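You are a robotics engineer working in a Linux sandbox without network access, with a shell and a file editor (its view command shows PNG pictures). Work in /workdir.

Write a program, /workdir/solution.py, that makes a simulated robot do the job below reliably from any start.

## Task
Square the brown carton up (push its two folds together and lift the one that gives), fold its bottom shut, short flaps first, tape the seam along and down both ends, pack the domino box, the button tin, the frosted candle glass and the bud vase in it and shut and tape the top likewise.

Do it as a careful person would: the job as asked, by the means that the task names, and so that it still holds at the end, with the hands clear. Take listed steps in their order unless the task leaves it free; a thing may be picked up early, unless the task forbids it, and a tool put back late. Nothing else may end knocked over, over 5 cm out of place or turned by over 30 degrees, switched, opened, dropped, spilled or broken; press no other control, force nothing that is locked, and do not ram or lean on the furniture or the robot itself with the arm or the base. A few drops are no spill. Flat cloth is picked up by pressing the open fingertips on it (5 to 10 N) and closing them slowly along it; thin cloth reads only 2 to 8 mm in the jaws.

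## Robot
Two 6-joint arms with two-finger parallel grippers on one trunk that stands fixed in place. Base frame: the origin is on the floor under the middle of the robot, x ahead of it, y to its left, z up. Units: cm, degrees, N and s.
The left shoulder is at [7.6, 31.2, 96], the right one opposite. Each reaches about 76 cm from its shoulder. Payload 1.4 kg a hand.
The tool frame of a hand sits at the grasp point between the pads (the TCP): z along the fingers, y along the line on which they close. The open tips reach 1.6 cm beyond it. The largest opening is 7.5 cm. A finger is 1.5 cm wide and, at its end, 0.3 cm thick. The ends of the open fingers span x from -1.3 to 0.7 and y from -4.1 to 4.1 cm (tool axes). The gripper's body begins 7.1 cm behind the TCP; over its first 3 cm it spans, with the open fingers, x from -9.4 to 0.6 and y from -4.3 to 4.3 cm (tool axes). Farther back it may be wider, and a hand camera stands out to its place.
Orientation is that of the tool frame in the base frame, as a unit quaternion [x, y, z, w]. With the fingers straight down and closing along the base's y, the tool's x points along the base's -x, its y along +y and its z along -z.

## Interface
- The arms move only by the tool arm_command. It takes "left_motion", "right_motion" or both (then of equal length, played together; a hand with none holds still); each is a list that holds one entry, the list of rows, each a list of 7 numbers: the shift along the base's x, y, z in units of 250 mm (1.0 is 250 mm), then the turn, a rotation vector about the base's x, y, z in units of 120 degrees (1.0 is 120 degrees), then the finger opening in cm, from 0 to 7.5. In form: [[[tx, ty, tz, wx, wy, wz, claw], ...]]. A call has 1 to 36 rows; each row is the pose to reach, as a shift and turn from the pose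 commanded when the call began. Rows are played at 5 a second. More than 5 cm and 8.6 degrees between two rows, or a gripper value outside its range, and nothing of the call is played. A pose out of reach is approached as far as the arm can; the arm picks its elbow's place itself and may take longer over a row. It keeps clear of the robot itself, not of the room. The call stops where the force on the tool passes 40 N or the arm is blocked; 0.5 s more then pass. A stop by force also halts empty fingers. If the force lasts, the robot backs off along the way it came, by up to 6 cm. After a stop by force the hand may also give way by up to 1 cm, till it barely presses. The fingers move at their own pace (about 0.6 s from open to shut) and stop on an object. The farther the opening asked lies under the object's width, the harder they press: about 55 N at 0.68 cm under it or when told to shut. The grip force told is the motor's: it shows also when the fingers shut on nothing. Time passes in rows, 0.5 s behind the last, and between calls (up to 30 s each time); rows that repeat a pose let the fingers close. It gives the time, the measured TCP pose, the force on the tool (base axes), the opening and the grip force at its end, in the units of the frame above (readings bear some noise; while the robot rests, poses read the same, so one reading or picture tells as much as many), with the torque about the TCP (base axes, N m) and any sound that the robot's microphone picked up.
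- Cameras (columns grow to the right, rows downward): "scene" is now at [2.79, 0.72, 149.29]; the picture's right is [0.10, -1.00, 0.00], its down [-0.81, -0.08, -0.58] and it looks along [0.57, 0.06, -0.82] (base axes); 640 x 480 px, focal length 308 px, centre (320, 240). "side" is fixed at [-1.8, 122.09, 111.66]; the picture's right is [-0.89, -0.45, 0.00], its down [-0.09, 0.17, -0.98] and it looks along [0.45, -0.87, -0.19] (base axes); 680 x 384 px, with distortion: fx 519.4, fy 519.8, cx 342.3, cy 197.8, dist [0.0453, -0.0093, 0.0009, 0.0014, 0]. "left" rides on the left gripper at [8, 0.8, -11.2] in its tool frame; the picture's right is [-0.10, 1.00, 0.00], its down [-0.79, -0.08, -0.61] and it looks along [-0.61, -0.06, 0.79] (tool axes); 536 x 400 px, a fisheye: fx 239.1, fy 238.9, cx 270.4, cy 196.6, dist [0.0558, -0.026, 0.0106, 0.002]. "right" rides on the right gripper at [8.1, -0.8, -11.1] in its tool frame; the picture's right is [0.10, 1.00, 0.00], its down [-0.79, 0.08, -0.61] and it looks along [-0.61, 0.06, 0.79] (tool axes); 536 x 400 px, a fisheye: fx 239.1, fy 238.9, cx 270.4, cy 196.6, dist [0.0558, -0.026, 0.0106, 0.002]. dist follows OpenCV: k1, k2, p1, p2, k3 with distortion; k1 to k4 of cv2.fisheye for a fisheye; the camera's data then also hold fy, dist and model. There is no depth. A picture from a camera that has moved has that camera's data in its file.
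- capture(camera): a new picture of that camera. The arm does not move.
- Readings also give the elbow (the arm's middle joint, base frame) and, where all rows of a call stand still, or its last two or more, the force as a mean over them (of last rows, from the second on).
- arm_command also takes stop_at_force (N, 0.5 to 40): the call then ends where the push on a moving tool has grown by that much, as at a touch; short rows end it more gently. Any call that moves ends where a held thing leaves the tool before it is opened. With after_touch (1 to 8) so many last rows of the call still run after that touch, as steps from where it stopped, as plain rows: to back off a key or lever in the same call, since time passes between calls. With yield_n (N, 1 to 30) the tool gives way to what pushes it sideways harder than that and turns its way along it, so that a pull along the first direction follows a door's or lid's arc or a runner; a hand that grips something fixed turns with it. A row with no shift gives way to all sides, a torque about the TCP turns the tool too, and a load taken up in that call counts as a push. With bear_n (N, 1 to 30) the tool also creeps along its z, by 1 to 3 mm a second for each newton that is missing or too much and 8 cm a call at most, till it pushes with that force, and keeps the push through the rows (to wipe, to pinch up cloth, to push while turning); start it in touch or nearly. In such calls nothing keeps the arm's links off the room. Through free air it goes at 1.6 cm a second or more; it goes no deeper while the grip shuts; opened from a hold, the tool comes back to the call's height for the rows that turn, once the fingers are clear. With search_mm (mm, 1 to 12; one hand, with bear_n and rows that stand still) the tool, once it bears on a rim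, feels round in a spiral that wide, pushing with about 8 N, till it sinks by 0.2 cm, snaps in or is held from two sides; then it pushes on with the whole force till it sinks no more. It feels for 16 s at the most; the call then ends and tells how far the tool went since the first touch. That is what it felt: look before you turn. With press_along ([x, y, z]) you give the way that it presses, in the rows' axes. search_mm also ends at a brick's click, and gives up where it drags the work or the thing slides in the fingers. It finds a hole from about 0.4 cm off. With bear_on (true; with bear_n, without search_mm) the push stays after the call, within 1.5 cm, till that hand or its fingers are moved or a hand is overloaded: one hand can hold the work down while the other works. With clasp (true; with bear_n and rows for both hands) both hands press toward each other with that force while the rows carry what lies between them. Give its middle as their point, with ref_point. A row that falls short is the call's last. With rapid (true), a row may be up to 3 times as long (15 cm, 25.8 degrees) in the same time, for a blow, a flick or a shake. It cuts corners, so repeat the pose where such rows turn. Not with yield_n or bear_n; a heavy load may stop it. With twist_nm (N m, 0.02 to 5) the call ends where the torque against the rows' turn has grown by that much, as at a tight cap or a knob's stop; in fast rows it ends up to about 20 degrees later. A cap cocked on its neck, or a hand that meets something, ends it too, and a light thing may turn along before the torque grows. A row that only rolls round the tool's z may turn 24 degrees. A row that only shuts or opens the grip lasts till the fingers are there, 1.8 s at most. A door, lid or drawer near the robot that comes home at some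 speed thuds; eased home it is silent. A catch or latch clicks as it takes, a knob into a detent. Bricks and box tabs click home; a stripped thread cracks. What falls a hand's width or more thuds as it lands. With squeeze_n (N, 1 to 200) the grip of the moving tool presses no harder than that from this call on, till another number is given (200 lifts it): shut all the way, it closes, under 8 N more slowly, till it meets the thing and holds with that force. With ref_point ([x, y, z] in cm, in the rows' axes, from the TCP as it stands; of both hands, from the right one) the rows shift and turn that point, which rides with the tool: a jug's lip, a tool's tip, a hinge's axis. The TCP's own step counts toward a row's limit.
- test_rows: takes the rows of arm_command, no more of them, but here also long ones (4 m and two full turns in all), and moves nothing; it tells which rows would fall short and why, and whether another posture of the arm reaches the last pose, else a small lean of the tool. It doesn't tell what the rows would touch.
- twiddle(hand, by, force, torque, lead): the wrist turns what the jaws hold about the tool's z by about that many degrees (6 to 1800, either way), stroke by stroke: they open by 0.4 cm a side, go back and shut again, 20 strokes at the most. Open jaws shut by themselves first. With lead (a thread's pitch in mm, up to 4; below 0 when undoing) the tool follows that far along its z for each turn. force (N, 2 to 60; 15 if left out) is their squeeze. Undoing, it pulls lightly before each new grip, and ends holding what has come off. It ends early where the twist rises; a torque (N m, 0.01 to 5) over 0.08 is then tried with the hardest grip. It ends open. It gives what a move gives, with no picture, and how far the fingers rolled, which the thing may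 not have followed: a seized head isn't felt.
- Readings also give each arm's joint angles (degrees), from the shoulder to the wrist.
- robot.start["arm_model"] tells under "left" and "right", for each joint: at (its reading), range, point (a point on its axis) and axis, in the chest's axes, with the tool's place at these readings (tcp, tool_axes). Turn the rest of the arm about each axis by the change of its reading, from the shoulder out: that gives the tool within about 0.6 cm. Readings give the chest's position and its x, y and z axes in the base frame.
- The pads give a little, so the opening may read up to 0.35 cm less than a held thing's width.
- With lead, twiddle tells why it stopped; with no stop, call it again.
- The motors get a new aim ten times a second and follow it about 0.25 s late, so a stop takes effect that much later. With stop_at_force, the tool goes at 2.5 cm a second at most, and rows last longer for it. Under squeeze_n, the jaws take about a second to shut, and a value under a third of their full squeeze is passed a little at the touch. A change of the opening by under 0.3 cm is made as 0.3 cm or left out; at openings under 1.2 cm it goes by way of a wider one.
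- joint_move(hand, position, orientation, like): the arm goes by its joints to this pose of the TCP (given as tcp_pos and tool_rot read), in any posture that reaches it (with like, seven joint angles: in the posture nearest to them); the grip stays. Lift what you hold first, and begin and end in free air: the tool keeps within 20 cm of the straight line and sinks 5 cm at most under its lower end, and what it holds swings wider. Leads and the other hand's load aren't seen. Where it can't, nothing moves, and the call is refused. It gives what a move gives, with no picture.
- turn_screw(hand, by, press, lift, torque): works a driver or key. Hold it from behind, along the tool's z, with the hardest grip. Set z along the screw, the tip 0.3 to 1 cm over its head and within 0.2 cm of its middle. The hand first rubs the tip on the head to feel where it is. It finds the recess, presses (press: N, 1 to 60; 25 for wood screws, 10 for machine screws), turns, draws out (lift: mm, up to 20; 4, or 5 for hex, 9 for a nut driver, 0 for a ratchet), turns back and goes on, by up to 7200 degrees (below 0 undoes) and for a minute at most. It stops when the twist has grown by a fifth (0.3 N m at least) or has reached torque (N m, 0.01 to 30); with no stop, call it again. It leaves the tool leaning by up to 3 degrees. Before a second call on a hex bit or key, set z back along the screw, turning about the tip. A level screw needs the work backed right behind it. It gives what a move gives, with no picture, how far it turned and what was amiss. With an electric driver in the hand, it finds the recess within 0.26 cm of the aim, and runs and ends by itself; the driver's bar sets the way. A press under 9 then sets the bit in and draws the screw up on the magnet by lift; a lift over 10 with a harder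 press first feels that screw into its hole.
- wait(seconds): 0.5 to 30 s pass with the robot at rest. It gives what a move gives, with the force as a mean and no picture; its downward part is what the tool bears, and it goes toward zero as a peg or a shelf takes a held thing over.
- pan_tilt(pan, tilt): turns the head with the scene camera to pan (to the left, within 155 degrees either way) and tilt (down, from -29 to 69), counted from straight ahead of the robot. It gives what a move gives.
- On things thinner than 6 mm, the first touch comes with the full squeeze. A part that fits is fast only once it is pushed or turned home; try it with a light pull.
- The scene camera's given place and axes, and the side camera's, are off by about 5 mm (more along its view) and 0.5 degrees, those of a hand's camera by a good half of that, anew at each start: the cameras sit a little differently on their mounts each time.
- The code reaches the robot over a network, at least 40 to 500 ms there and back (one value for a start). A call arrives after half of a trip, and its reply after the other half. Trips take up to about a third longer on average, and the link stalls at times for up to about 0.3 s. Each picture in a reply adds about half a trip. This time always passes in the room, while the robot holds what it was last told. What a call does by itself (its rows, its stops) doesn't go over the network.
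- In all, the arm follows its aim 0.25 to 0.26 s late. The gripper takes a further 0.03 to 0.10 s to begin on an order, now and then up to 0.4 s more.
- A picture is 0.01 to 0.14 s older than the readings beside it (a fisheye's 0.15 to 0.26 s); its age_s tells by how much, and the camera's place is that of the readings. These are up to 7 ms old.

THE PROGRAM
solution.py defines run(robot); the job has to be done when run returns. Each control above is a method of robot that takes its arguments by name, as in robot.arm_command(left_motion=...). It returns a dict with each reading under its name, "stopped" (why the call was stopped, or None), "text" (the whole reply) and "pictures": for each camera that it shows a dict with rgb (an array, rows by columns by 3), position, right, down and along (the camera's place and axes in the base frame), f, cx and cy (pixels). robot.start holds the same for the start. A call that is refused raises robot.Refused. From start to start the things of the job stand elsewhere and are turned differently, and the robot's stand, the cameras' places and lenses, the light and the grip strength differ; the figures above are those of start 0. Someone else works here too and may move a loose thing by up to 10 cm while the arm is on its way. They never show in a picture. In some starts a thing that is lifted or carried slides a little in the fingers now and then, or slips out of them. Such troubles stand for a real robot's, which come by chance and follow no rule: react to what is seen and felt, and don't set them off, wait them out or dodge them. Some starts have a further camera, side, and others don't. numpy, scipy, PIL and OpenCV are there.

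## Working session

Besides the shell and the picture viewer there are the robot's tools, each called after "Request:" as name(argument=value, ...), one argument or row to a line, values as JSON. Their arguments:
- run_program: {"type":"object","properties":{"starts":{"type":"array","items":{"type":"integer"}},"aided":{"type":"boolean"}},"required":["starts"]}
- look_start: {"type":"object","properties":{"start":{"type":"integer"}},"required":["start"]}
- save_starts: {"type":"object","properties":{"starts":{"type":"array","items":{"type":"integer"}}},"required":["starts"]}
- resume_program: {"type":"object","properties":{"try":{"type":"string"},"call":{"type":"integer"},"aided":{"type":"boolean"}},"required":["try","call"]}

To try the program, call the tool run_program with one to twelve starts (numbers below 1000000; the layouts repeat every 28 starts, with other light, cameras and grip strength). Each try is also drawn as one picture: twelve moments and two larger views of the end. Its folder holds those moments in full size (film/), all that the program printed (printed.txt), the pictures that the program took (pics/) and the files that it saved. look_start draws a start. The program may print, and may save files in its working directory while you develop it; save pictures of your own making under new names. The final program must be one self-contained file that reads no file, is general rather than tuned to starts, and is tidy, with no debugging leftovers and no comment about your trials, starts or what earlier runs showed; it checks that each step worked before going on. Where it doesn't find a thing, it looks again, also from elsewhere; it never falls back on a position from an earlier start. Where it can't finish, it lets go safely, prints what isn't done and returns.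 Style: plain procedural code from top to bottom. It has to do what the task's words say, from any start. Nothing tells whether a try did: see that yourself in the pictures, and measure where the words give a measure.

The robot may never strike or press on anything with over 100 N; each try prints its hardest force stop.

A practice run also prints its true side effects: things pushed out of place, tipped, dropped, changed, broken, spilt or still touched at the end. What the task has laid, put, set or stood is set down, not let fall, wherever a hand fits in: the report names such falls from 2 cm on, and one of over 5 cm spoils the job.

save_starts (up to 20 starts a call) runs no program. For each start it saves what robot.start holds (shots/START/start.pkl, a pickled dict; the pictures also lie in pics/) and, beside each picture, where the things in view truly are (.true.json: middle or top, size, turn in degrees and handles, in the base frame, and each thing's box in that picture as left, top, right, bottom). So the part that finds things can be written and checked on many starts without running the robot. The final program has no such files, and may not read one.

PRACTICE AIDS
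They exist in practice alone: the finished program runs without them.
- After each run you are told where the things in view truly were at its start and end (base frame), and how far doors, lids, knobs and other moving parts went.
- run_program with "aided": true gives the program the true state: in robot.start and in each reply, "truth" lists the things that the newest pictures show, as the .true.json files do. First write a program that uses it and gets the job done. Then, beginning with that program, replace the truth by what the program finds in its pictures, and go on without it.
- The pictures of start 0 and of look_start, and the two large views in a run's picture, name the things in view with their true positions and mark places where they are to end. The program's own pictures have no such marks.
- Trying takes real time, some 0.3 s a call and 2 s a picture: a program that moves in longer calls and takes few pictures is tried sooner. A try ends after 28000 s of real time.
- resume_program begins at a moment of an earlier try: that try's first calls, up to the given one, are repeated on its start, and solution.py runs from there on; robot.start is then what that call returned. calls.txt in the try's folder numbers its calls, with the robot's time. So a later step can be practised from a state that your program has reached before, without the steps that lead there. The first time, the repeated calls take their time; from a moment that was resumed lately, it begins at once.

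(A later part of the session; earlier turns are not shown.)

```bash
cd /workdir; ls; cat src/60_job.py; wc -l src/*
```

```text
__pycache__
build.py
c1.py
c10.py
c11.py
c12.py
c2.py
c3.out
c3.py
c4.py
c5.py
c6.py
c7.py
c8.py
c9.py
cal126.pkl
cal126fit.pkl
cross.py
dev
dj1.txt
dj2.txt
dry.py
dryjob.py
e1.py
e2.py
e3.py
e4.py
e_tmp.py
ed.py
ev.py
final.py
final_133.py
final_135.py
final_143.py
final_148.py
fitset.py
flap.py
hv.py
last.sh
lay.py
leaf.pkl
lg
mk.sh
mont.py
ns.py
packed.py
pf.sh
pics
py
q.py
roll.py
runs
rv.py
seeall.py
shots
slide.py
solution.py
src
src_100
src_102
src_105
src_107
src_112
src_113
src_118
src_121
src_125
src_126
src_127
src_129
src_131
src_133
src_135
src_142
src_143
src_148
stages.py
start0
t.py
t1.py
t10.py
t11.py
t12.py
t13.py
t14.py
t15.py
t16.py
t17.py
t18.py
t19.py
t1b.py
t1c.py
t2.py
t20.py
t21.py
t22.py
t23.py
t24.py
t25.py
t26.py
t27.py
t28.py
t29.py
t3.py
t30.py
t31.py
t32.py
t33.py
t34.py
t35.py
t36.py
t37.py
t4.py
t40.py
t41.py
t42.py
t43.py
t44.py
t45.py
t46.py
t47.py
t48.py
t5.py
t6.py
t7.py
t8.py
t9.py
tl.py
unused.py
v
vw.py
zv.py


# ---------------------------------------------------------------- the job

def choose_places():
    """Places for the work on the carton: within both arms' reach, on the table, and clear of the shakers."""
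    (ahead, beside), flat, nearest = WORLD['tall shaker'][0][:2], CARTON['mid'], EDGES['near']
    folding = vec(max(42.0, nearest + 9.5), min(-3.5, beside - 21))
    PLACES.update(flat=vec(np.clip(flat[0], max(43.5, nearest + 11.5), np.clip(nearest + 28, 45, 48)), beside - 34.5, TABLE),
                  folding=folding, packing=vec(max(43.0, folding[0]), folding[1]))
    for end, least, across in (('bottom', 46.0, min(0.0, beside - np.interp(ahead, (33, 39), (30.5, 20)))),
                               ('top', nearest + 13, min(2.0, beside - 20))):
        PLACES[end] = vec(max(least, 6 + np.sqrt(49 ** 2 - (across + 30) ** 2)), across)


def gun_ease(place, hold):
    return ease('right', *gun_grasp(place, *hold), [side_wall()])


def gun_place(turns, *holds):
    """A place for the gun, as far right as the wall and the wrist allow for these holds."""
    ahead = max(32.0, EDGES['near'] + 12)
    for aside, turn in itertools.product(np.arange(13, 24, 0.5), turns):
        middle = vec(ahead, EDGES['right'] + aside, 0) - rot(Z, turn) @ HANDLE
        if min(gun_ease((middle, turn + off), hold) for hold in holds for off in (-6, 3)) > 1.2:
            return middle[:2], turn
    raise Trouble('there is no place for the tape gun')


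def work_zones():
    """Blocks on the table that the carton and the hands are going to sweep."""
    start, turn, goal = vec(*CARTON['mid'][:2], TABLE), CARTON['turn'], PLACES['flat']
    zones = [(start + f * (goal - start), rot(Z, (1 - f) * turn), vec(12.6, 18.7, 5)) for f in np.arange(1, 7) / 6]
    return zones + [(goal + 3.5 * X, np.eye(3), vec(8, 29, 5)), (vec(45.5, PLACES['folding'][1] + 1, TABLE), np.eye(3), vec(13, 17.5, 5)),
                    block_of('tape gun', PLACES['gun ready'])]


# Each of the following steps looks first. It tells that its work is done, or else it does the next part of it.

def survey():
    rest('left', 'right')
    call('pan_tilt', pan=0, tilt=55)
    look_for('carton')
    return True


def lay_out():
    see_carton()
    look_for('tape gun', 'tall shaker', *THINGS)
    choose_places()
    PLACES.update({'gun aside': gun_place([5], CARRYING), 'gun ready': gun_place(range(10, 60, 2), CARRYING, WORKING)}); print(PLACES)
    return True


def move_gun(place):
    """Lays the tape gun at one of its places. If it has come to lie a little askew there, the hand aims off the other way."""
    look_for('tape gun')
    middle, turn = found = WORLD['tape gun']
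    to = PLACES.get(place, found)
    askew = wrap(turn - to[1])
    there = np.linalg.norm(middle[:2] - to[0][:2]) < 3 and abs(askew) < 15
    if there and (place != 'gun ready' or gun_ease(found, WORKING) > -0.5):
        return True
    take('right', 'tape gun', *gun_grasp(found, *CARRYING))
    PLACES.setdefault('gun home', found)
    move(right=shifted('right', 4 * Z), speed=6)
    lower('right', *gun_grasp((to[0], to[1] - np.clip(askew, -10, 10) * there), *CARRYING))
    WORLD['tape gun'] = to
    rest('right')


def make_room():
    """Takes the things out of the way, as far as that can be done."""
    after_slip()
    see_carton()
    look()
    zones = work_zones()
    in_the_way = [name for name in THINGS if min(gap_to_block(footprint(name), *zone) for zone in zones) < 0.6]
    return not (any(shift(name, zones) for name in in_the_way) or any(free_up(name, zones) for name in in_the_way))


def place_flat():
    mid, _ = see_carton()
    off, turn = PLACES['flat'][:2] - mid[:2], wrap(CARTON['turn'])
    if -2.5 < off[0] < 1.5 and abs(off[1]) < 1.5 and abs(turn) < 6:
        return True
    part = min(1.0, 38 / max(abs(turn), 1))
    to = vec(*(mid[:2] + part * off), TABLE)
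    expect(mid=to, turn=turn * (1 - part))
    drag(vec(*mid[:2], TABLE), to, -part * turn)
    rest('left', 'right')


def prepare(name):
    """While the carton is still flat: puts a thing where it can be taken for packing, as far as that can be done."""
    after_slip()
    look_for(name)
    return packing_holds(name, later=True) or not (shift(name, work_zones(), handy_only=True) or free_up(name, work_zones()))


def open_carton(widths):
    """Squares the flat carton up, stands it bottom up, and folds the first short flap, which keeps it square."""
    mid, A = see_carton()
    shear, goal = CARTON['shear'], vec(*PLACES['folding'], TABLE + 12.6)
    across = 7.67 * rot(Z, shear) @ X
    if CARTON['stance'] is STANDING:
        if abs(shear) < 15 and CARTON['flaps'][2] > 55:
            return True
        take_far_flap(mid + A @ across + 5.1 * Z, A, goal + across + 5.1 * Z)
    elif shear > -70 and np.abs(mid - PLACES['flat'])[:2].max() < 7 and abs(wrap(CARTON['turn'])) < 20:
        expect(stance=STANDING, mid=goal, turn=0.0)
        stand_up(mid + A @ (LYING @ across - 5.1 * X), A, goal + across + 5.1 * Z)
    else:
        if place_flat():
            expect(mid=mid + 2 * A[:, 1], shear=-55.0)
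            square_up(vec(*mid[:2], TABLE), A, next(widths))
            rest('left', 'right')
        return False
    expect(mid=goal, turn=0.0, shear=-5.0)
    if shear < -20:
        bend_walls(goal, shear); mark('bent')
    expect(shear=-2.0, flaps=[0, 0, 75, 0])
    fold_first(goal, CARTON['flaps'][2])
    rest('left', 'right')


def in_place(mid, A, place, turn, slack, bring=turn_carton):
    """Tells whether the standing carton is at a place, within so many cm and degrees. If not, it is brought there.

    A flap and the arm give before the carton slides, so a short pull on a flap aims beyond the place."""
    off, askew = place - mid[:2], wrap(turn - CARTON['turn'])
    if np.linalg.norm(off) < slack[0] and abs(askew) < slack[1]:
        return True
    expect(mid=place, turn=turn)
    beyond = bring is turn_carton and abs(askew) < 25
    bring(mid, A, vec(*(place + beyond * capped(off, 1.8)), mid[2]), rot(Z, turn + beyond * np.clip(askew / 2, -3, 3)))
    rest('left', 'right')
    return False


def shut_short_flaps(begun):
    """Folds the short flaps in. At the top they cannot be bent far, so the far long flap has to keep them down."""
    mid, A = see_carton()
    (far, near, left, right), top = CARTON['flaps'], CARTON['shut']
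    if min(left, right) > 70 and (far > 20 or not top):
        return True
    if not in_place(mid, A, PLACES['packing' if top else 'folding'], -3.0 * top, (4.5, 11 if top else 13)):
        return False
    begun.append('left' if left < 25 else 'right' if right < 25 else 'both')
    if begun[-2:] == [begun[-1]] * 2 and min(left, right) < 25:
        begun.clear()
        spread_long(mid, A)
    elif left < 25:
        expect(flaps=[far, near, 50, right])
        fold('left', mid, A, Y)
    elif right < 25:
        expect(flaps=[far, near, left, 50])
        fold('right', mid, A, -Y, 30)
    elif top:
        expect(flaps=[far, near, 55, 75])
        crease_down(mid, A, left=97, right=135)
        expect(flaps=[29, near, 85, 85])
        catch_short(mid, A, np.clip(far - 4, 0, 20))
    else:
        expect(flaps=[far, near, 90, 90])
        crease_down(mid, A, left=165, right=165)
    rest('left', 'right')


def shut_long_flaps(folded):
    mid, A = see_carton()
    flaps, top = list(CARTON['flaps']), CARTON['shut']
    sides = [side for side in ((0, 1) if top else (1, 0)) if side not in folded or (flaps[side] < 43 and folded.count(side) < 3)]
    if not sides:
        return True
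    if not folded and not in_place(mid, A, PLACES['top' if top else 'bottom'], TAPING, (3, 8)):
        return False
    flaps[sides[0]] = 48
    expect(flaps=flaps)
    fold(('left', 'right')[sides[0]], mid, A, (X, -X)[sides[0]])
    folded.append(sides[0])
    rest('left', 'right')


def seal(strokes):
    """Tapes the flaps shut. While the tape leaves a gap, one more stroke is made a little to the side."""
    mid, A = see_carton()
    if strokes and taped(mid, A):
        CARTON['flaps'] = [90, 90, 90, 90]
        return True
    if len(strokes) < 5 and in_place(mid, A, PLACES['top' if CARTON['shut'] else 'bottom'], TAPING, (3.5, 5), steer) and move_gun('gun ready'):
        take('right', 'tape gun', *gun_grasp(WORLD['tape gun'], *WORKING))
        move(right=shifted('right', 4 * Z), speed=6)
        move(right=shifted('right', 18 * Z), speed=12)
        tape(*see_carton(), strokes)
        set_down('right', *TAKEN['right'])
        rest('left', 'right')


def turn_over():
    """Stands the carton on its end, and from there on its bottom. If it slips from the hands, it lands farther off."""
    mid, A = see_carton()
    if CARTON['stance'] is ON_END:
        expect(stance=STANDING, mid=PLACES['packing'], turn=0.0)
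        expect(turn=-60.0)
        set_upright(mid + 11.17 * Z - 4.7 * A[:, 0], A, PLACES['packing'])
    elif CARTON['shut']:
        return in_place(mid, A, PLACES['packing'], 0.0, (3.5, 10))
    elif in_place(mid, A, vec(48.5, PLACES['folding'][1] + 1), 88.0, (2.5, 7.5), steer):
        end = PLACES['folding'] + vec(2, 2.5)
        for ahead in (50, 57, end[0]):
            expect(stance=ON_END, shut=True, mid=vec(ahead, end[1]), turn=CARTON['turn'] - 90, flaps=[0, 0, 0, 0])
        tip_over(mid, A, end)
    rest('left', 'right')


def pack(name):
    after_slip()
    mid, A = see_carton()
    if name in PACKED or not in_place(mid, A, PLACES['packing'], 0.0, (4.5, 13)):
        return name in PACKED
    look_for(name)
    holds = packing_holds(name)
    print('pack hold', holds[:1])
    if holds:
        _, hand, hold = holds[0]
        take(hand, name, *grasp_pose(name, WORLD[name], hold))
        lift(hand, name)
        put_in(hand, name, mid, A)
        rest(hand)
    elif not (shift(name, []) or free_up(name, [])) and move_gun('gun aside'):
        raise Trouble(f'there is no way to take hold of the {name}')


def insist(tries, step, *arguments):
    """Repeats a step till it finds its work done, and tells whether it did. After a mishap the hands let go first."""
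    mishap = False
    for number in range(tries + 1):
        try:
            if mishap:
                withdraw()
            mishap = False
            if number < tries and step(*arguments):
                return True
        except Trouble as trouble:
            print('Trouble:', trouble)
            mishap = True
    return False


def run(robot):
    dev_begin(robot)
    widths = itertools.cycle(((0.4, 1.3), (0.4, 1.05), (0.4, 1.55), (0.0, 1.3), (0.7, 1.3)))
    work = [('finding the carton', 3, survey),
            ('calibrating the arms', 3, calibrate),
            ('finding the things', 3, lay_out),
            ('laying the tape gun aside', 8, move_gun, 'gun aside'),
            ('making room', 12, make_room),
            ('sliding the flat carton into place', 8, place_flat),
            *[(f'laying the {name} ready', 8, prepare, name) for name in THINGS],
            ('making room', 6, make_room),
            ('squaring the carton up', 14, open_carton, widths),
            ('folding the short bottom flaps', 10, shut_short_flaps, []),
            ('folding the long bottom flaps', 10, shut_long_flaps, []),
            ('taping the bottom', 15, seal, []),
            ('turning the carton over', 11, turn_over),
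            *[(f'packing the {name}', 12, pack, name) for name in THINGS],
            ('folding the short top flaps', 12, shut_short_flaps, []),
            ('folding the long top flaps', 10, shut_long_flaps, []),
            ('taping the top', 15, seal, [])]
    while work and (insist(*work[0][1:]) or work[0][2] is prepare):
        del work[0]
    undone = [task[0] for task in work]
    if not insist(8, move_gun, 'gun home'):
        undone.append('putting the tape gun back')
    print('Not done: ' + ', '.join(undone) if undone else 'The carton is packed and taped shut.')
  182 src/10_kin.py
  162 src/20_motion.py
   54 src/30_world.py
  360 src/32_vision.py
   73 src/33_calib.py
  146 src/35_hands.py
  283 src/40_carton.py
   61 src/42_turn.py
  179 src/45_tape.py
  242 src/50_things.py
  276 src/60_job.py
 2018 total
```

```bash
cd /workdir; cat src/50_things.py; cat runs/148_start315/printed.txt; ls runs/148_start315 runs/148_start315/pics | head -150
```

```text
# ---------------------------------------------------------------- the things to pack

def footprint(name):
    """Balls that cover a thing's foot."""
    middle, axes, half = block_of(name)
    return np.array([(*(middle + f * (half[0] - half[1] + 0.6) * axes[:, 0])[:2], TABLE, half[1]) for f in (-1, 0, 1)])


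def grasp_pose(name, place, hold):
    """The hand's pose for a hold (way round, lean, way beyond the middle, skew, slant) of a thing at a place."""
    (middle, turn), (way, lean, beyond, skew, slant) = place, hold
    along = rot(Z, turn + way) @ X
    p = vec(*middle[:2], TABLE + max(grip_for(name)['height'], SIZE[name][2] - 2.8) + abs(slant) / 35) + beyond * along
    return p, rot(along, slant) @ leaning(rot(Z, skew) @ along, lean)


def around(name, later=False):
    """The blocks that stand around a thing: now, or later when its turn to be packed has come."""
    gone = ['carton', 'tape gun'] + list(THINGS)[:list(THINGS).index(name)] if later else []
    come = [(vec(*PLACES['packing'], TABLE), np.eye(3), vec(9, 12.5, 18)), block_of('tape gun', PLACES['gun ready'])] if later else []
    return [block for other in WORLD if other not in gone + [name] for block in blocks_of(other)] + come + [side_wall()]


def ease(hand, p, R, blocks, width=7.5):
    """How much room, in cm, a pose leaves to the joints' ends and to everything around."""
    joints = min(room(hand, p, R), room(hand, p + 5 * Z, R) + 4) / 4
    if joints < 0.5:
        return joints - 5
    fist = hand_balls(hand, p, R, width)
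    balls = np.vstack([fist, arm_balls(hand, p, R)])
    gaps = [gap_to_block(balls, *block) for block in blocks]
    return min(2.5, joints, *gaps, (balls[:, 2] - balls[:, 3]).min() - TABLE + 1, gap_to_trunk(fist))


def best_holds(hand, name, place, holds, blocks):
    """The holds that will do, each behind its worth and its hand, the best first."""
    rated = [(ease(hand, *grasp_pose(name, place, hold), blocks), hold) for hold in holds]
    return sorted(((gap - abs(hold[1] - 35) / 100 - abs(hold[2]) / 20 - abs(hold[3]) / 15 - abs(hold[4]) / 8, hand, hold)
                   for gap, hold in rated if gap > 1), reverse=True)


def packing_holds(name, later=False):
    thing, found = grip_for(name), []
    for hand, (beyond, _, _) in thing['hands'].items():
        turns = itertools.product(range(-90, 91, 10), [0]) if is_round(name) else itertools.product((0, 180), (0, -12, 12))
        found += best_holds(hand, name, WORLD[name], [(way, thing['lean'], beyond, skew, 0) for way, skew in turns], around(name, later))
    return sorted(found, reverse=True)


def any_holds(hand, name, place, blocks):
    end = SIZE[name][0] / 2 - 2
    if is_round(name):
        holds = itertools.product(range(-90, 91, 15), (20, 35, 45, 52, 55, 58, 61), [0], [0], [0])
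    else:
        holds = itertools.product((0, 180), (0, 15, 30, 42, 52), (0, -end, end), (0, -12, 12, -22, 22), (0, -14, 14))
    return best_holds(hand, name, place, holds, blocks)


def free_spots(name, zones):
    """Spots on the table that are clear of the zones and of all else, with their distance from the nearest."""
    blocks = zones + around(name) + [block_of('tape gun')]
    spots = []
    for x, y in itertools.product(np.arange(27, 70, 2.0), np.arange(-56, 57, 2.0)):
        ball = vec(x, y, TABLE + 0.5, (SIZE[name][0] if is_round(name) else max(SIZE[name])) / 2)[None]
        gap = min(*(gap_to_block(ball, *block) for block in blocks), inside_table(ball[0]) - ball[0, 3] - 0.5)
        if gap > 1.4 and min(np.hypot(x - 6, y - 30), np.hypot(x - 6, y + 30)) < 63:
            spots.append((min(gap, 6) - 4 * (gap < 2), vec(x, y)))
    return spots


def plan_shift(name, zones, handy_only):
    """A hand, a hold and a new place for a thing; if may be, one where it can be taken for packing."""
    thing, plans = grip_for(name), []
    spots, now, later = free_spots(name, zones), around(name), around(name, True)
    for hand in SIDE:
        holds, packer = any_holds(hand, name, WORLD[name], now), hand if hand in thing['hands'] else OTHER[hand]
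        for (worth, _, hold), (gap, spot) in itertools.product(holds[:1] + holds[1:9:3], spots):
            outward = bearing(spot - vec(6, 30 * SIDE[packer]))
            for swivel in (0, -25, 25):
                place = (spot, outward + swivel - hold[0])
                there = ease(hand, *grasp_pose(name, place, (*hold[:3], 0, 0)), now)
                if there > 1.2:
                    handy = ease(packer, *grasp_pose(name, place, (hold[0], thing['lean'], thing['hands'][packer][0], 0, 0)), later)
                    far = np.linalg.norm(spot - WORLD[name][0][:2])
                    use = min(handy, 2) if handy > 1.5 else -np.linalg.norm(spot - vec(6, 30 * SIDE[packer])) / 3
                    if handy > 1.5 or not handy_only:
                        plans.append((worth + there + use + gap / 3 - far / 40 - abs(swivel) / 100, hand, hold, place))
    return max(plans, key=lambda plan: plan[0])[1:] if plans else None


def shift(name, zones, handy_only=False):
    """Puts a thing where it is out of the zones and handy. Tells whether there was a way to take hold of it."""
    plan = plan_shift(name, zones, handy_only)
    print('plan', name, plan)
    if plan:
        hand, hold, place = plan
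        take(hand, name, *grasp_pose(name, WORLD[name], hold))
        lift(hand, name)
        set_down(hand, *grasp_pose(name, place, (*hold[:3], 0, 0)))
        WORLD[name] = (place[0], 0 if is_round(name) else place[1])
        rest(hand)
    return bool(plan)


def plan_draw(name):
    """A hand, its axes (with an outer pad down), a spot and a way, to draw a flat thing to where it can be gripped.

    A box is pressed near its trailing side and not drawn far at a time, or it would tip over as the finger creeps."""
    (middle, turn), blocks, plans = WORLD[name], around(name), []
    top, B = vec(*middle[:2], TABLE + SIZE[name][2]), rot(Z, turn)
    for heading in range(75, 286, 15):
        for far in range(2, 25, 2):
            way = far * rot(Z, heading) @ X
            if min(gap_to_block(footprint(name) + vec(*way, 0), *block) for block in blocks) < 0.9:
                break
            holds = [any_holds(hand, name, (top + way, turn), blocks)[:1] for hand in SIDE] if far % 4 == 0 else []
            plans += [(worth - far / 8, way) for found in holds for worth, *_ in found]
    for _, way in sorted(plans, key=lambda plan: -plan[0]):
        behind = 0 if name in TOPPLED else SIZE[name][1] / 2 - 0.7
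        spot, poses = top - behind * B @ np.clip(2 * unit(way) @ B, -1, 1), []
        for hand, lean, roll in itertools.product(SIDE, (35, 45, 55), (-90, 90)):
            R = leaning(unit(top - vec(6, 30 * SIDE[hand], top[2])), lean) @ rot(Z, roll)
            poses.append((min(ease(hand, spot + f * way - 1.5 * R[:, 2], R, blocks, 0) for f in (0, 0.5, 1)) - lean / 200, hand, R))
        gap, hand, R = max(poses, key=lambda one: one[0])
        if gap > 1:
            return hand, R, spot, capped(way, 12)
    return None


def draw_nearer(name):
    """Presses on a flat thing that cannot be gripped where it lies, and slides it over the table."""
    plan = None if is_round(name) else plan_draw(name)
    print('draw', name, plan)
    if plan:
        hand, R, spot, way = plan

        def on(f, up, down=0.0):
            return tips_at(hand, spot + f * way + up * Z, R, 0, down * (0.4 * unit(way) * (f > 0) - Z))
        move(**{hand: swing(hand, hover(hand, *on(0, 0))) + [on(0, 7), on(0, 2)]})
        move(**{hand: on(0, 0, 4)}, speed=3)
        move(**{hand: [on(0.1, 0, 4), on(1, 0, 4)]}, speed=5)
        move(**{hand: on(1, 1)}, speed=8)
        rise(hand, 0)
        rest(hand)
        WORLD[name] = (WORLD[name][0][:2] + way[:2], WORLD[name][1])
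    return bool(plan)


def free_up(name, zones):
    """For a thing that no hand can grip: moves off its nearest neighbour, or else slides it to a better place."""
    middle = WORLD[name][0][:2]
    if any(any_holds(hand, name, WORLD[name], around(name)) for hand in SIDE):
        return False
    near = (vec(*middle, TABLE) - 3 * X, np.eye(3), vec(14, 14, 5))
    apart = sorted((np.linalg.norm(WORLD[other][0][:2] - middle), other) for other in THINGS if other in WORLD and other != name)
    return any(shift(other, zones + [near]) for far, other in apart if far < 13) or draw_nearer(name)


def stands_on_end(name):
    """Finds out how a box has landed. That takes two views: in one, standing looks like lying along the line of sight."""
    look_for(name)
    middle, far, fits = WORLD[name][0], picture('scene'), []
    move(left=swing('left', hover('left', vec(*middle[:2], TABLE) + 18 * Y, leaning(X, 20), 7.5)))
    near = picture('left')
    rest('left')
    height, width, length = sorted(SIZE[name])
    for size in ((length, width, height), (length, height, width), (width, height, length)):
        SIZE[name] = size
        shows, place = max((fit_thing(near, name, (middle, turn), 7) for turn in range(0, 180, 30)), key=lambda fit: fit[0])
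        also, (there, turn) = fit_thing(far, name, place, 7)
        apart = np.linalg.norm(there - place[0]) + (size[0] - size[1]) / 2 * abs(sin(turn - place[1]))
        fits.append((shows + also - apart / 5 + 0.15 * (size[2] == height), size, place))
        print('stance', name, size, 100 * shows, 100 * also, place[0], place[1], there, turn, 100 * fits[-1][0])
    _, SIZE[name], WORLD[name] = max(fits, key=lambda fit: fit[0]); tell(name)
    return SIZE[name][2] == length


def lay_flat(name):
    """Takes a box that stands on its end by the top, tilts it, and lays it down nearby, where it pivots in the fingers."""
    (width, depth, length), blocks, middle = SIZE[name], around(name), WORLD[name][0]
    holds = list(itertools.product(range(0, 360, 90), (52, 38 + 3 * length), [0], range(-30, 46, 15), [0]))
    found = [(worth + hold[1] / 15 + (hold[0] in (90, 270)), hand, hold)
             for hand in SIDE for worth, _, hold in best_holds(hand, name, WORLD[name], holds, blocks)]
    spots = free_spots(name, [])
    if not (found and spots):
        raise Trouble(f'there is no way to lay the {name} down')
    (_, hand, hold), TRIED[name] = max(found), middle
    take(hand, name, *grasp_pose(name, WORLD[name], hold))
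    rise(hand, 0)
    SIZE[name] = (length, width, depth) if grip(hand, 0, 12) > 4 else (length, depth, width)
    plans = []
    for (_, spot), lean in itertools.product(spots, (5, 15, 25)):
        place = (spot, bearing(spot - vec(6, 30 * SIDE[hand])))
        low = grasp_pose(name, place, (0, lean, length / 2 - 2.8, 0, 0))
        plans.append((2 * min(ease(hand, *low, blocks), 1.5) - lean / 20 - np.linalg.norm(spot - middle) / 20, place, low))
    _, WORLD[name], low = max(plans, key=lambda plan: plan[0])
    print('tip', name, hand, hold, WORLD[name], low[1][:, 2], _)
    set_down(hand, *low); tell(name)
    rest(hand)


def after_slip():
    """Sees to it that a box that has slipped from the fingers lies again."""
    if LIFTED and stands_on_end(LIFTED[0]):
        lay_flat(LIFTED[0])
    LIFTED.clear()


def put_in(hand, name, mid, A):
    """Sets the thing in the hand down in the carton, close to the wall; where it lands on something, closer still.

    The hand goes in and out through the middle of the opening."""
    thing = grip_for(name)
    _, across, along = thing['hands'][hand]
    closer = 1.2 * A @ unit(vec(across, along * is_round(name), 0))
    ahead, width = -SIDE[hand] * A[:, 1], opening(hand) + 0.9
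    slant = rot(A[:, 1], -np.sign(across) * 12)
    R = slant @ leaning(ahead, thing['lean'])
    p = vec(*mid[:2], TABLE + 1.15 + thing['height']) + A @ vec(across, along, 0)
    entry = vec(*mid[:2], p[2]) + (2.2 + thing['lean'] / 12) * ahead + 0.35 * across * A[:, 0]
    top = vec(*entry[:2], TABLE + 19.5 + thing['height'])
    move(**{hand: swing(hand, (top + 2 * Z, R, 0)) + [(top, R, 0)]}, speed=15)
    angles(); tell(name)
    move(**{hand: [(entry + 12 * Z, R, 0), (entry + 6 * Z, R, 0), (p + 4 * Z, R, 0)]}, speed=8)
    for _ in range(3):
        angles(); tell(name)
        move(**{hand: (p - 0.7 * Z, R, 0)}, speed=4)
        angles(); tell(name)
        if pose(hand)[0][2] < p[2] + (4 if has_toppled(name) else 1.7):
            break
        move(**{hand: [(p + 4.7 * Z, R, 0), (p + 4.7 * Z + closer, R, 0)]}, speed=6)
        p = p + closer
    else:
        move(**{hand: [(entry + 7 * Z, R, 0), (top, R, 0)]}, speed=8)
        raise Trouble(f'the {name} does not go down to the bottom of the carton')
    del WORLD[name]
    PACKED.append(name)
    let_go(hand, width)
    move(**{hand: [(p + 3.5 * slant[:, 2], R, width), (entry + 7 * Z, R, width), (top, R, width)]}, speed=8)
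    angles(); tell(name)
Trouble: there is no way to take hold of the button tin
Trouble: there is no way to take hold of the button tin
Trouble: there is no way to take hold of the button tin
Trouble: there is no way to take hold of the button tin
Trouble: there is no way to take hold of the button tin
Trouble: there is no way to take hold of the button tin
Trouble: there is no way to take hold of the button tin
Trouble: there is no way to take hold of the button tin
Trouble: there is no way to take hold of the button tin
Trouble: there is no way to take hold of the button tin
Not done: packing the button tin, packing the bud vase, packing the frosted candle glass, folding the short top flaps, folding the long top flaps, taping the top
runs/148_start315:
calls.txt
film
film.png
pics
printed.txt
solution.py

runs/148_start315/pics:
000_left.json
000_left.png
000_right.json
000_right.png
000_scene.json
000_scene.png
000_side.json
000_side.png
003_scene.json
003_scene.png
004_scene.json
004_scene.png
005_scene.json
005_scene.png
010_left.json
010_left.png
015_left.json
015_left.png
020_left.json
020_left.png
024_left.json
024_left.png
028_left.json
028_left.png
033_left.json
033_left.png
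037_left.json
037_left.png
041_left.json
041_left.png
047_right.json
047_right.png
051_right.json
051_right.png
056_right.json
056_right.png
060_right.json
060_right.png
064_right.json
064_right.png
067_right.json
067_right.png
072_right.json
072_right.png
076_right.json
076_right.png
078_scene.json
078_scene.png
079_scene.json
079_scene.png
080_scene.json
080_scene.png
083_right.json
083_right.png
088_right.json
088_right.png
101_scene.json
101_scene.png
102_scene.json
102_scene.png
103_scene.json
103_scene.png
107_right.json
107_right.png
110_right.json
110_right.png
125_scene.json
125_scene.png
126_scene.json
126_scene.png
127_scene.json
127_scene.png
141_scene.json
141_scene.png
142_scene.json
142_scene.png
145_left.json
145_left.png
149_left.json
149_left.png
153_left.json
153_left.png
157_left.json
157_left.png
167_scene.json
167_scene.png
168_scene.json
168_scene.png
178_scene.json
178_scene.png
179_scene.json
179_scene.png
183_right.json
183_right.png
186_right.json
186_right.png
201_scene.json
201_scene.png
202_scene.json
202_scene.png
203_scene.json
203_scene.png
204_scene.json
204_scene.png
205_scene.json
205_scene.png
206_scene.json
206_scene.png
217_scene.json
217_scene.png
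260_scene.json
260_scene.png
261_scene.json
261_scene.png
277_scene.json
277_scene.png
286_scene.json
286_scene.png
287_scene.json
287_scene.png
295_scene.json
295_scene.png
313_scene.json
313_scene.png
330_scene.json
330_scene.png
331_scene.json
331_scene.png
332_scene.json
332_scene.png
335_right.json
335_right.png
338_right.json
338_right.png
349_scene.json
349_scene.png
350_scene.json
350_scene.png
353_right.json
353_right.png
356_right.json
```

View /workdir/runs/148_start315/film.png

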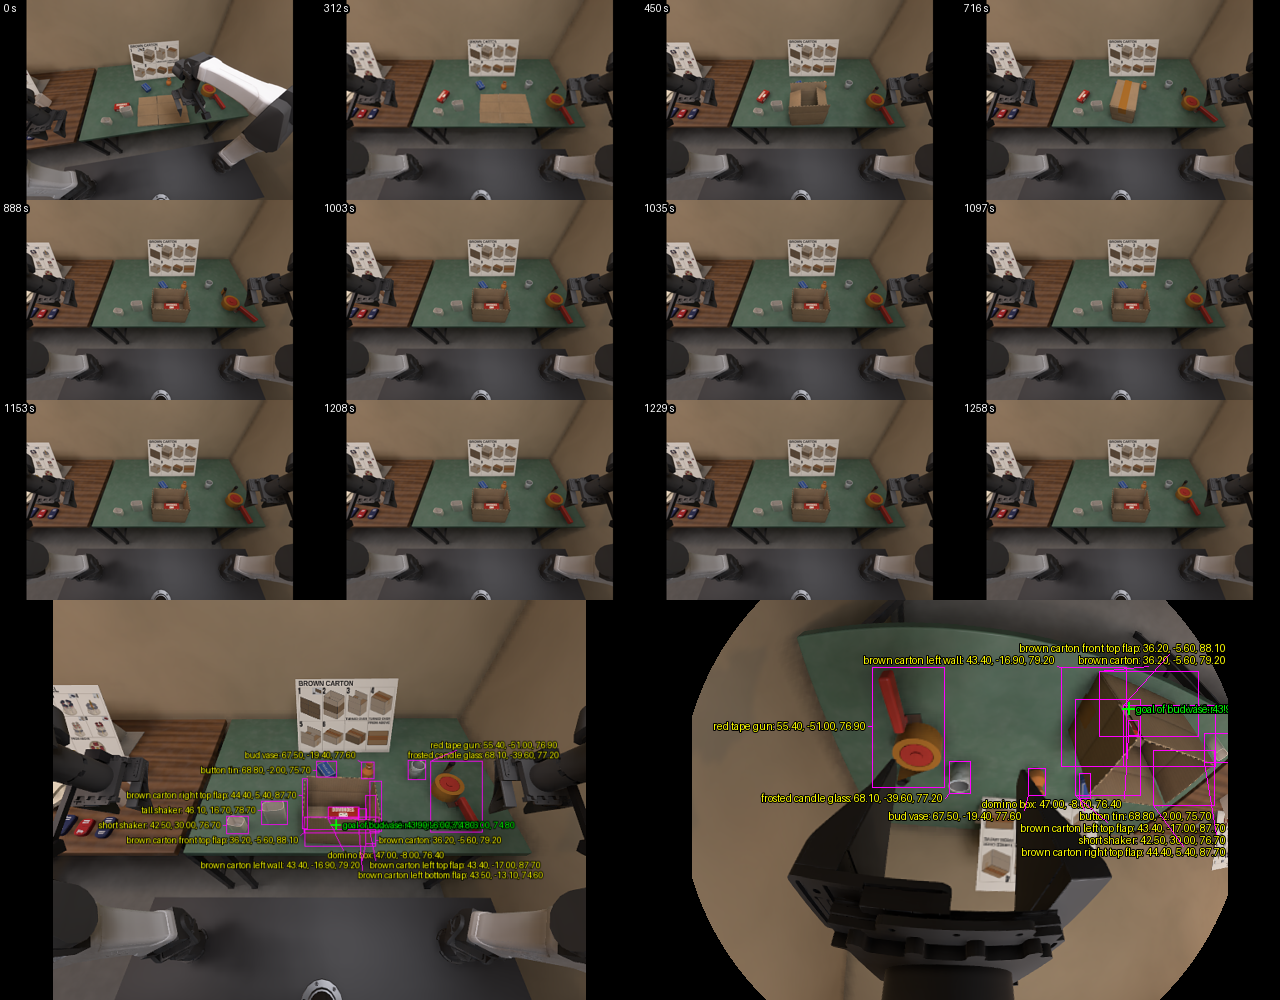

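```bash
cd /workdir; sed -n 95,225p runs/148_start315/calls.txt | cut -c1-150; cat ev.py; cat dev/main.py; cat t41.py; cat src/30_world.py
```

```text
95 165.3 s arm_command
96 166.6 s arm_command
97 168.5 s arm_command
98 169.4 s arm_command
99 170.7 s arm_command
100 171.7 s arm_command
101 174.0 s arm_command
102 176.3 s arm_command
103 176.5 s capture
104 176.8 s capture
105 177.4 s capture
106 181.7 s arm_command
107 183.3 s arm_command
108 185.4 s arm_command
109 186.7 s arm_command
110 187.8 s arm_command
111 188.8 s arm_command
112 189.9 s arm_command
113 190.8 s arm_command
114 191.7 s arm_command
115 194.1 s arm_command
116 198.2 s arm_command
117 198.3 s capture
118 198.9 s capture
119 206.9 s arm_command
120 208.1 s wait
121 208.2 s capture
122 209.2 s arm_command
123 210.4 s wait
124 210.6 s capture
125 212.0 s arm_command
126 214.2 s arm_command
127 215.4 s wait
128 215.6 s capture
129 216.8 s arm_command
130 219.1 s arm_command
131 220.2 s wait
132 220.4 s capture
133 224.8 s arm_command
134 226.1 s arm_command
135 228.0 s arm_command
136 228.9 s arm_command
137 230.1 s arm_command
138 231.2 s arm_command
139 233.5 s arm_command
140 236.2 s arm_command
141 236.4 s capture
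142 237.0 s capture
143 260.7 s arm_command
144 263.9 s arm_command
145 265.8 s arm_command
146 267.5 s arm_command
147 268.7 s arm_command
148 270.8 s arm_command
149 275.5 s arm_command
150 275.7 s capture
151 277.4 s capture
152 285.3 s arm_command
153 286.5 s wait
154 287.7 s wait
155 287.8 s capture
156 288.8 s arm_command
157 290.0 s wait
158 290.1 s capture
159 291.6 s arm_command
160 294.6 s arm_command
161 295.9 s arm_command
162 298.0 s arm_command
163 300.6 s arm_command
164 301.9 s arm_command
165 303.8 s arm_command
166 304.6 s arm_command
167 306.1 s arm_command
168 307.2 s arm_command
169 309.1 s arm_command
170 312.0 s arm_command
171 312.1 s capture
172 312.8 s capture
173 313.3 s capture
174 313.7 s capture
175 314.2 s capture
176 314.6 s capture
177 319.0 s arm_command
178 320.7 s arm_command
179 322.4 s arm_command
180 324.9 s arm_command
181 328.8 s arm_command
182 331.9 s arm_command
183 334.6 s arm_command
184 337.6 s arm_command
185 340.9 s arm_command
186 341.1 s capture
187 346.6 s arm_command
188 350.2 s arm_command
189 352.5 s arm_command
190 353.6 s arm_command
191 357.7 s arm_command
192 359.4 s arm_command
193 363.1 s arm_command
194 364.8 s arm_command
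195 366.9 s arm_command
196 368.1 s arm_command
197 372.1 s arm_command
198 374.9 s arm_command
199 376.9 s arm_command
200 378.3 s arm_command
201 381.8 s arm_command
202 383.4 s arm_command
203 386.3 s arm_command
204 388.3 s arm_command
205 389.8 s arm_command
206 390.9 s arm_command
207 392.0 s arm_command
208 393.1 s arm_command
209 396.0 s arm_command
210 400.5 s arm_command
211 401.8 s arm_command
212 402.9 s arm_command
213 403.8 s arm_command
214 404.6 s arm_command
215 405.5 s arm_command
216 406.6 s arm_command
217 407.7 s arm_command
218 409.8 s arm_command
219 410.8 s arm_command
220 414.9 s arm_command
221 418.0 s arm_command
222 419.5 s arm_command
223 421.0 s arm_command
224 425.5 s arm_command
225 425.7 s capture
import ns,re; from ns import *
def caps(run,cam='scene'):
    d=rdir(run)
    nums=[int(m.group(1)) for m in re.finditer(r'#(\d+) capture '+cam,open(d+'/log.txt').read())]
    fs=[f for f in pics(run,cam) if '/000_' not in f][-len(nums):] if nums else []
    R={}
    for e in rec(run): R.setdefault(e['n'],e)
    return [(n,f,R[n]) for n,f in zip(nums,fs)]
def draw(raw,p,best,size=300):
    P=carton_panels(best)[0]; q=project(p,P.reshape(-1,3)); c=(q.min(0)+q.max(0))/2; h=max(np.ptp(q,axis=0))/2+14; k=size/2/h
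    a=cv2.warpAffine(gam(bgr(raw['rgb']),0.75),np.column_stack([np.eye(2),h-c])*k,(size,size),flags=cv2.INTER_CUBIC)
    m=P.mean(1); v=dict(p,tints=a,f=p['f']*k,cx=(p['cx']-c[0]+h)*k,cy=(p['cy']-c[1]+h)*k)
    lab=paint(v,P[np.argsort(m[:,2]-np.linalg.norm(m-p['position'],axis=1))])
    a[:-1,:-1][(lab[1:,:-1]!=lab[:-1,:-1])|(lab[:-1,1:]!=lab[:-1,:-1])]=(255,0,0)
    return a
def restore(e):
    for k,v in e['state'].items():
        if k in('PACKED','GUESSES','MISSED','ASIDE','LIFTED'): getattr(ns,k)[:]=v
        elif hasattr(ns,k): getattr(ns,k).clear(); getattr(ns,k).update(v)
    for c in [CARTON]+GUESSES:
        if c: c['stance']=next(s for s in (LYING,STANDING,ON_END) if np.allclose(s,c['stance']))


run = guarded(run)
from ev import *
import sys, cv2
d='runs/'+sys.argv[1]+'/pics/'
ims=[];L=[]
for n in sys.argv[2:]:
    im=cv2.imread(d+n+'.png')
    if 'scene' in n: im=cv2.resize(im[110:260,170:371],(536,400),interpolation=cv2.INTER_CUBIC)
    ims.append(cv2.resize(gam(im,0.8),(402,300))); L.append(n)
mont(ims,'v/a.png',4,labels=L)


# ---------------------------------------------------------------- what stands on the table

SIZE = {
    'domino box': (11.0, 5.0, 3.4), 'button tin': (8.5, 5.2, 3.4), 'frosted candle glass': (5.4, 5.4, 6.4),
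    'bud vase': (4.8, 4.8, 7.2), 'tape gun': (30.7, 12.5, 5.8), 'tall shaker': (7.6, 3.9, 9.5),
    'short shaker': (6.0, 3.9, 5.5), 'leaflet': (1.0, 42.0, 29.7),
}
WORLD = {}      # for each thing that has been found: its middle and its turn
EDGES = {}      # the table's near, right and left edge
PACKED = []     # the things that are in the carton
PLACES = {}     # where the carton is to be for each kind of work
CARTON = {}     # how the carton was last seen
GUESSES = []    # how it may have become since

# How the carton's axes (across, along, toward the end being worked on) lie in each of its stances.
LYING = np.column_stack([Z, Y, -X])
STANDING = np.eye(3)
ON_END = np.column_stack([-Y, Z, -X])
FLAT = 88.7     # the shear of the flat carton
TAPING = 79.0   # the carton's turn for taping, at which the gun's arm reaches both ends and passes the other arm


def block_of(name, place=None):
    """The middle, axes and half sizes of a block round a thing, where it stands or at another place."""
    (middle, turn), size = place or WORLD[name], vec(*SIZE[name])
    axes = rot(Z, turn) @ rot(Y, 30 * (name == 'leaflet'))
    return vec(*middle[:2], TABLE) + axes[:, 2] * size[2] / 2, axes, size / 2


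def blocks_of(name, place=None):
    """Blocks that fit a thing closely: the tape gun's handle is much slimmer than its head."""
    middle, axes, half = block_of(name, place)
    if name != 'tape gun':
        return [(middle, axes, half)]
    return [(middle + axes @ vec(-9, -1.75, 0), axes, vec(6.4, 1.3, 2)), (middle + axes @ vec(6.5, 0, 0), axes, vec(8.9, 6.3, 2.9))]


def side_wall():
    """The room's wall that runs along the table's right edge, as a block."""
    return vec(50, EDGES['right'] - 11.5, 100), np.eye(3), vec(80, 10, 100)


def is_round(name):
    return SIZE[name][0] == SIZE[name][1]


def has_toppled(name):
    return name in TOPPLED and not is_round(name)


def inside_table(p):
    return np.min([p[0] - EDGES['near'], p[1] - EDGES['right'], EDGES['left'] - p[1]], axis=0)
```

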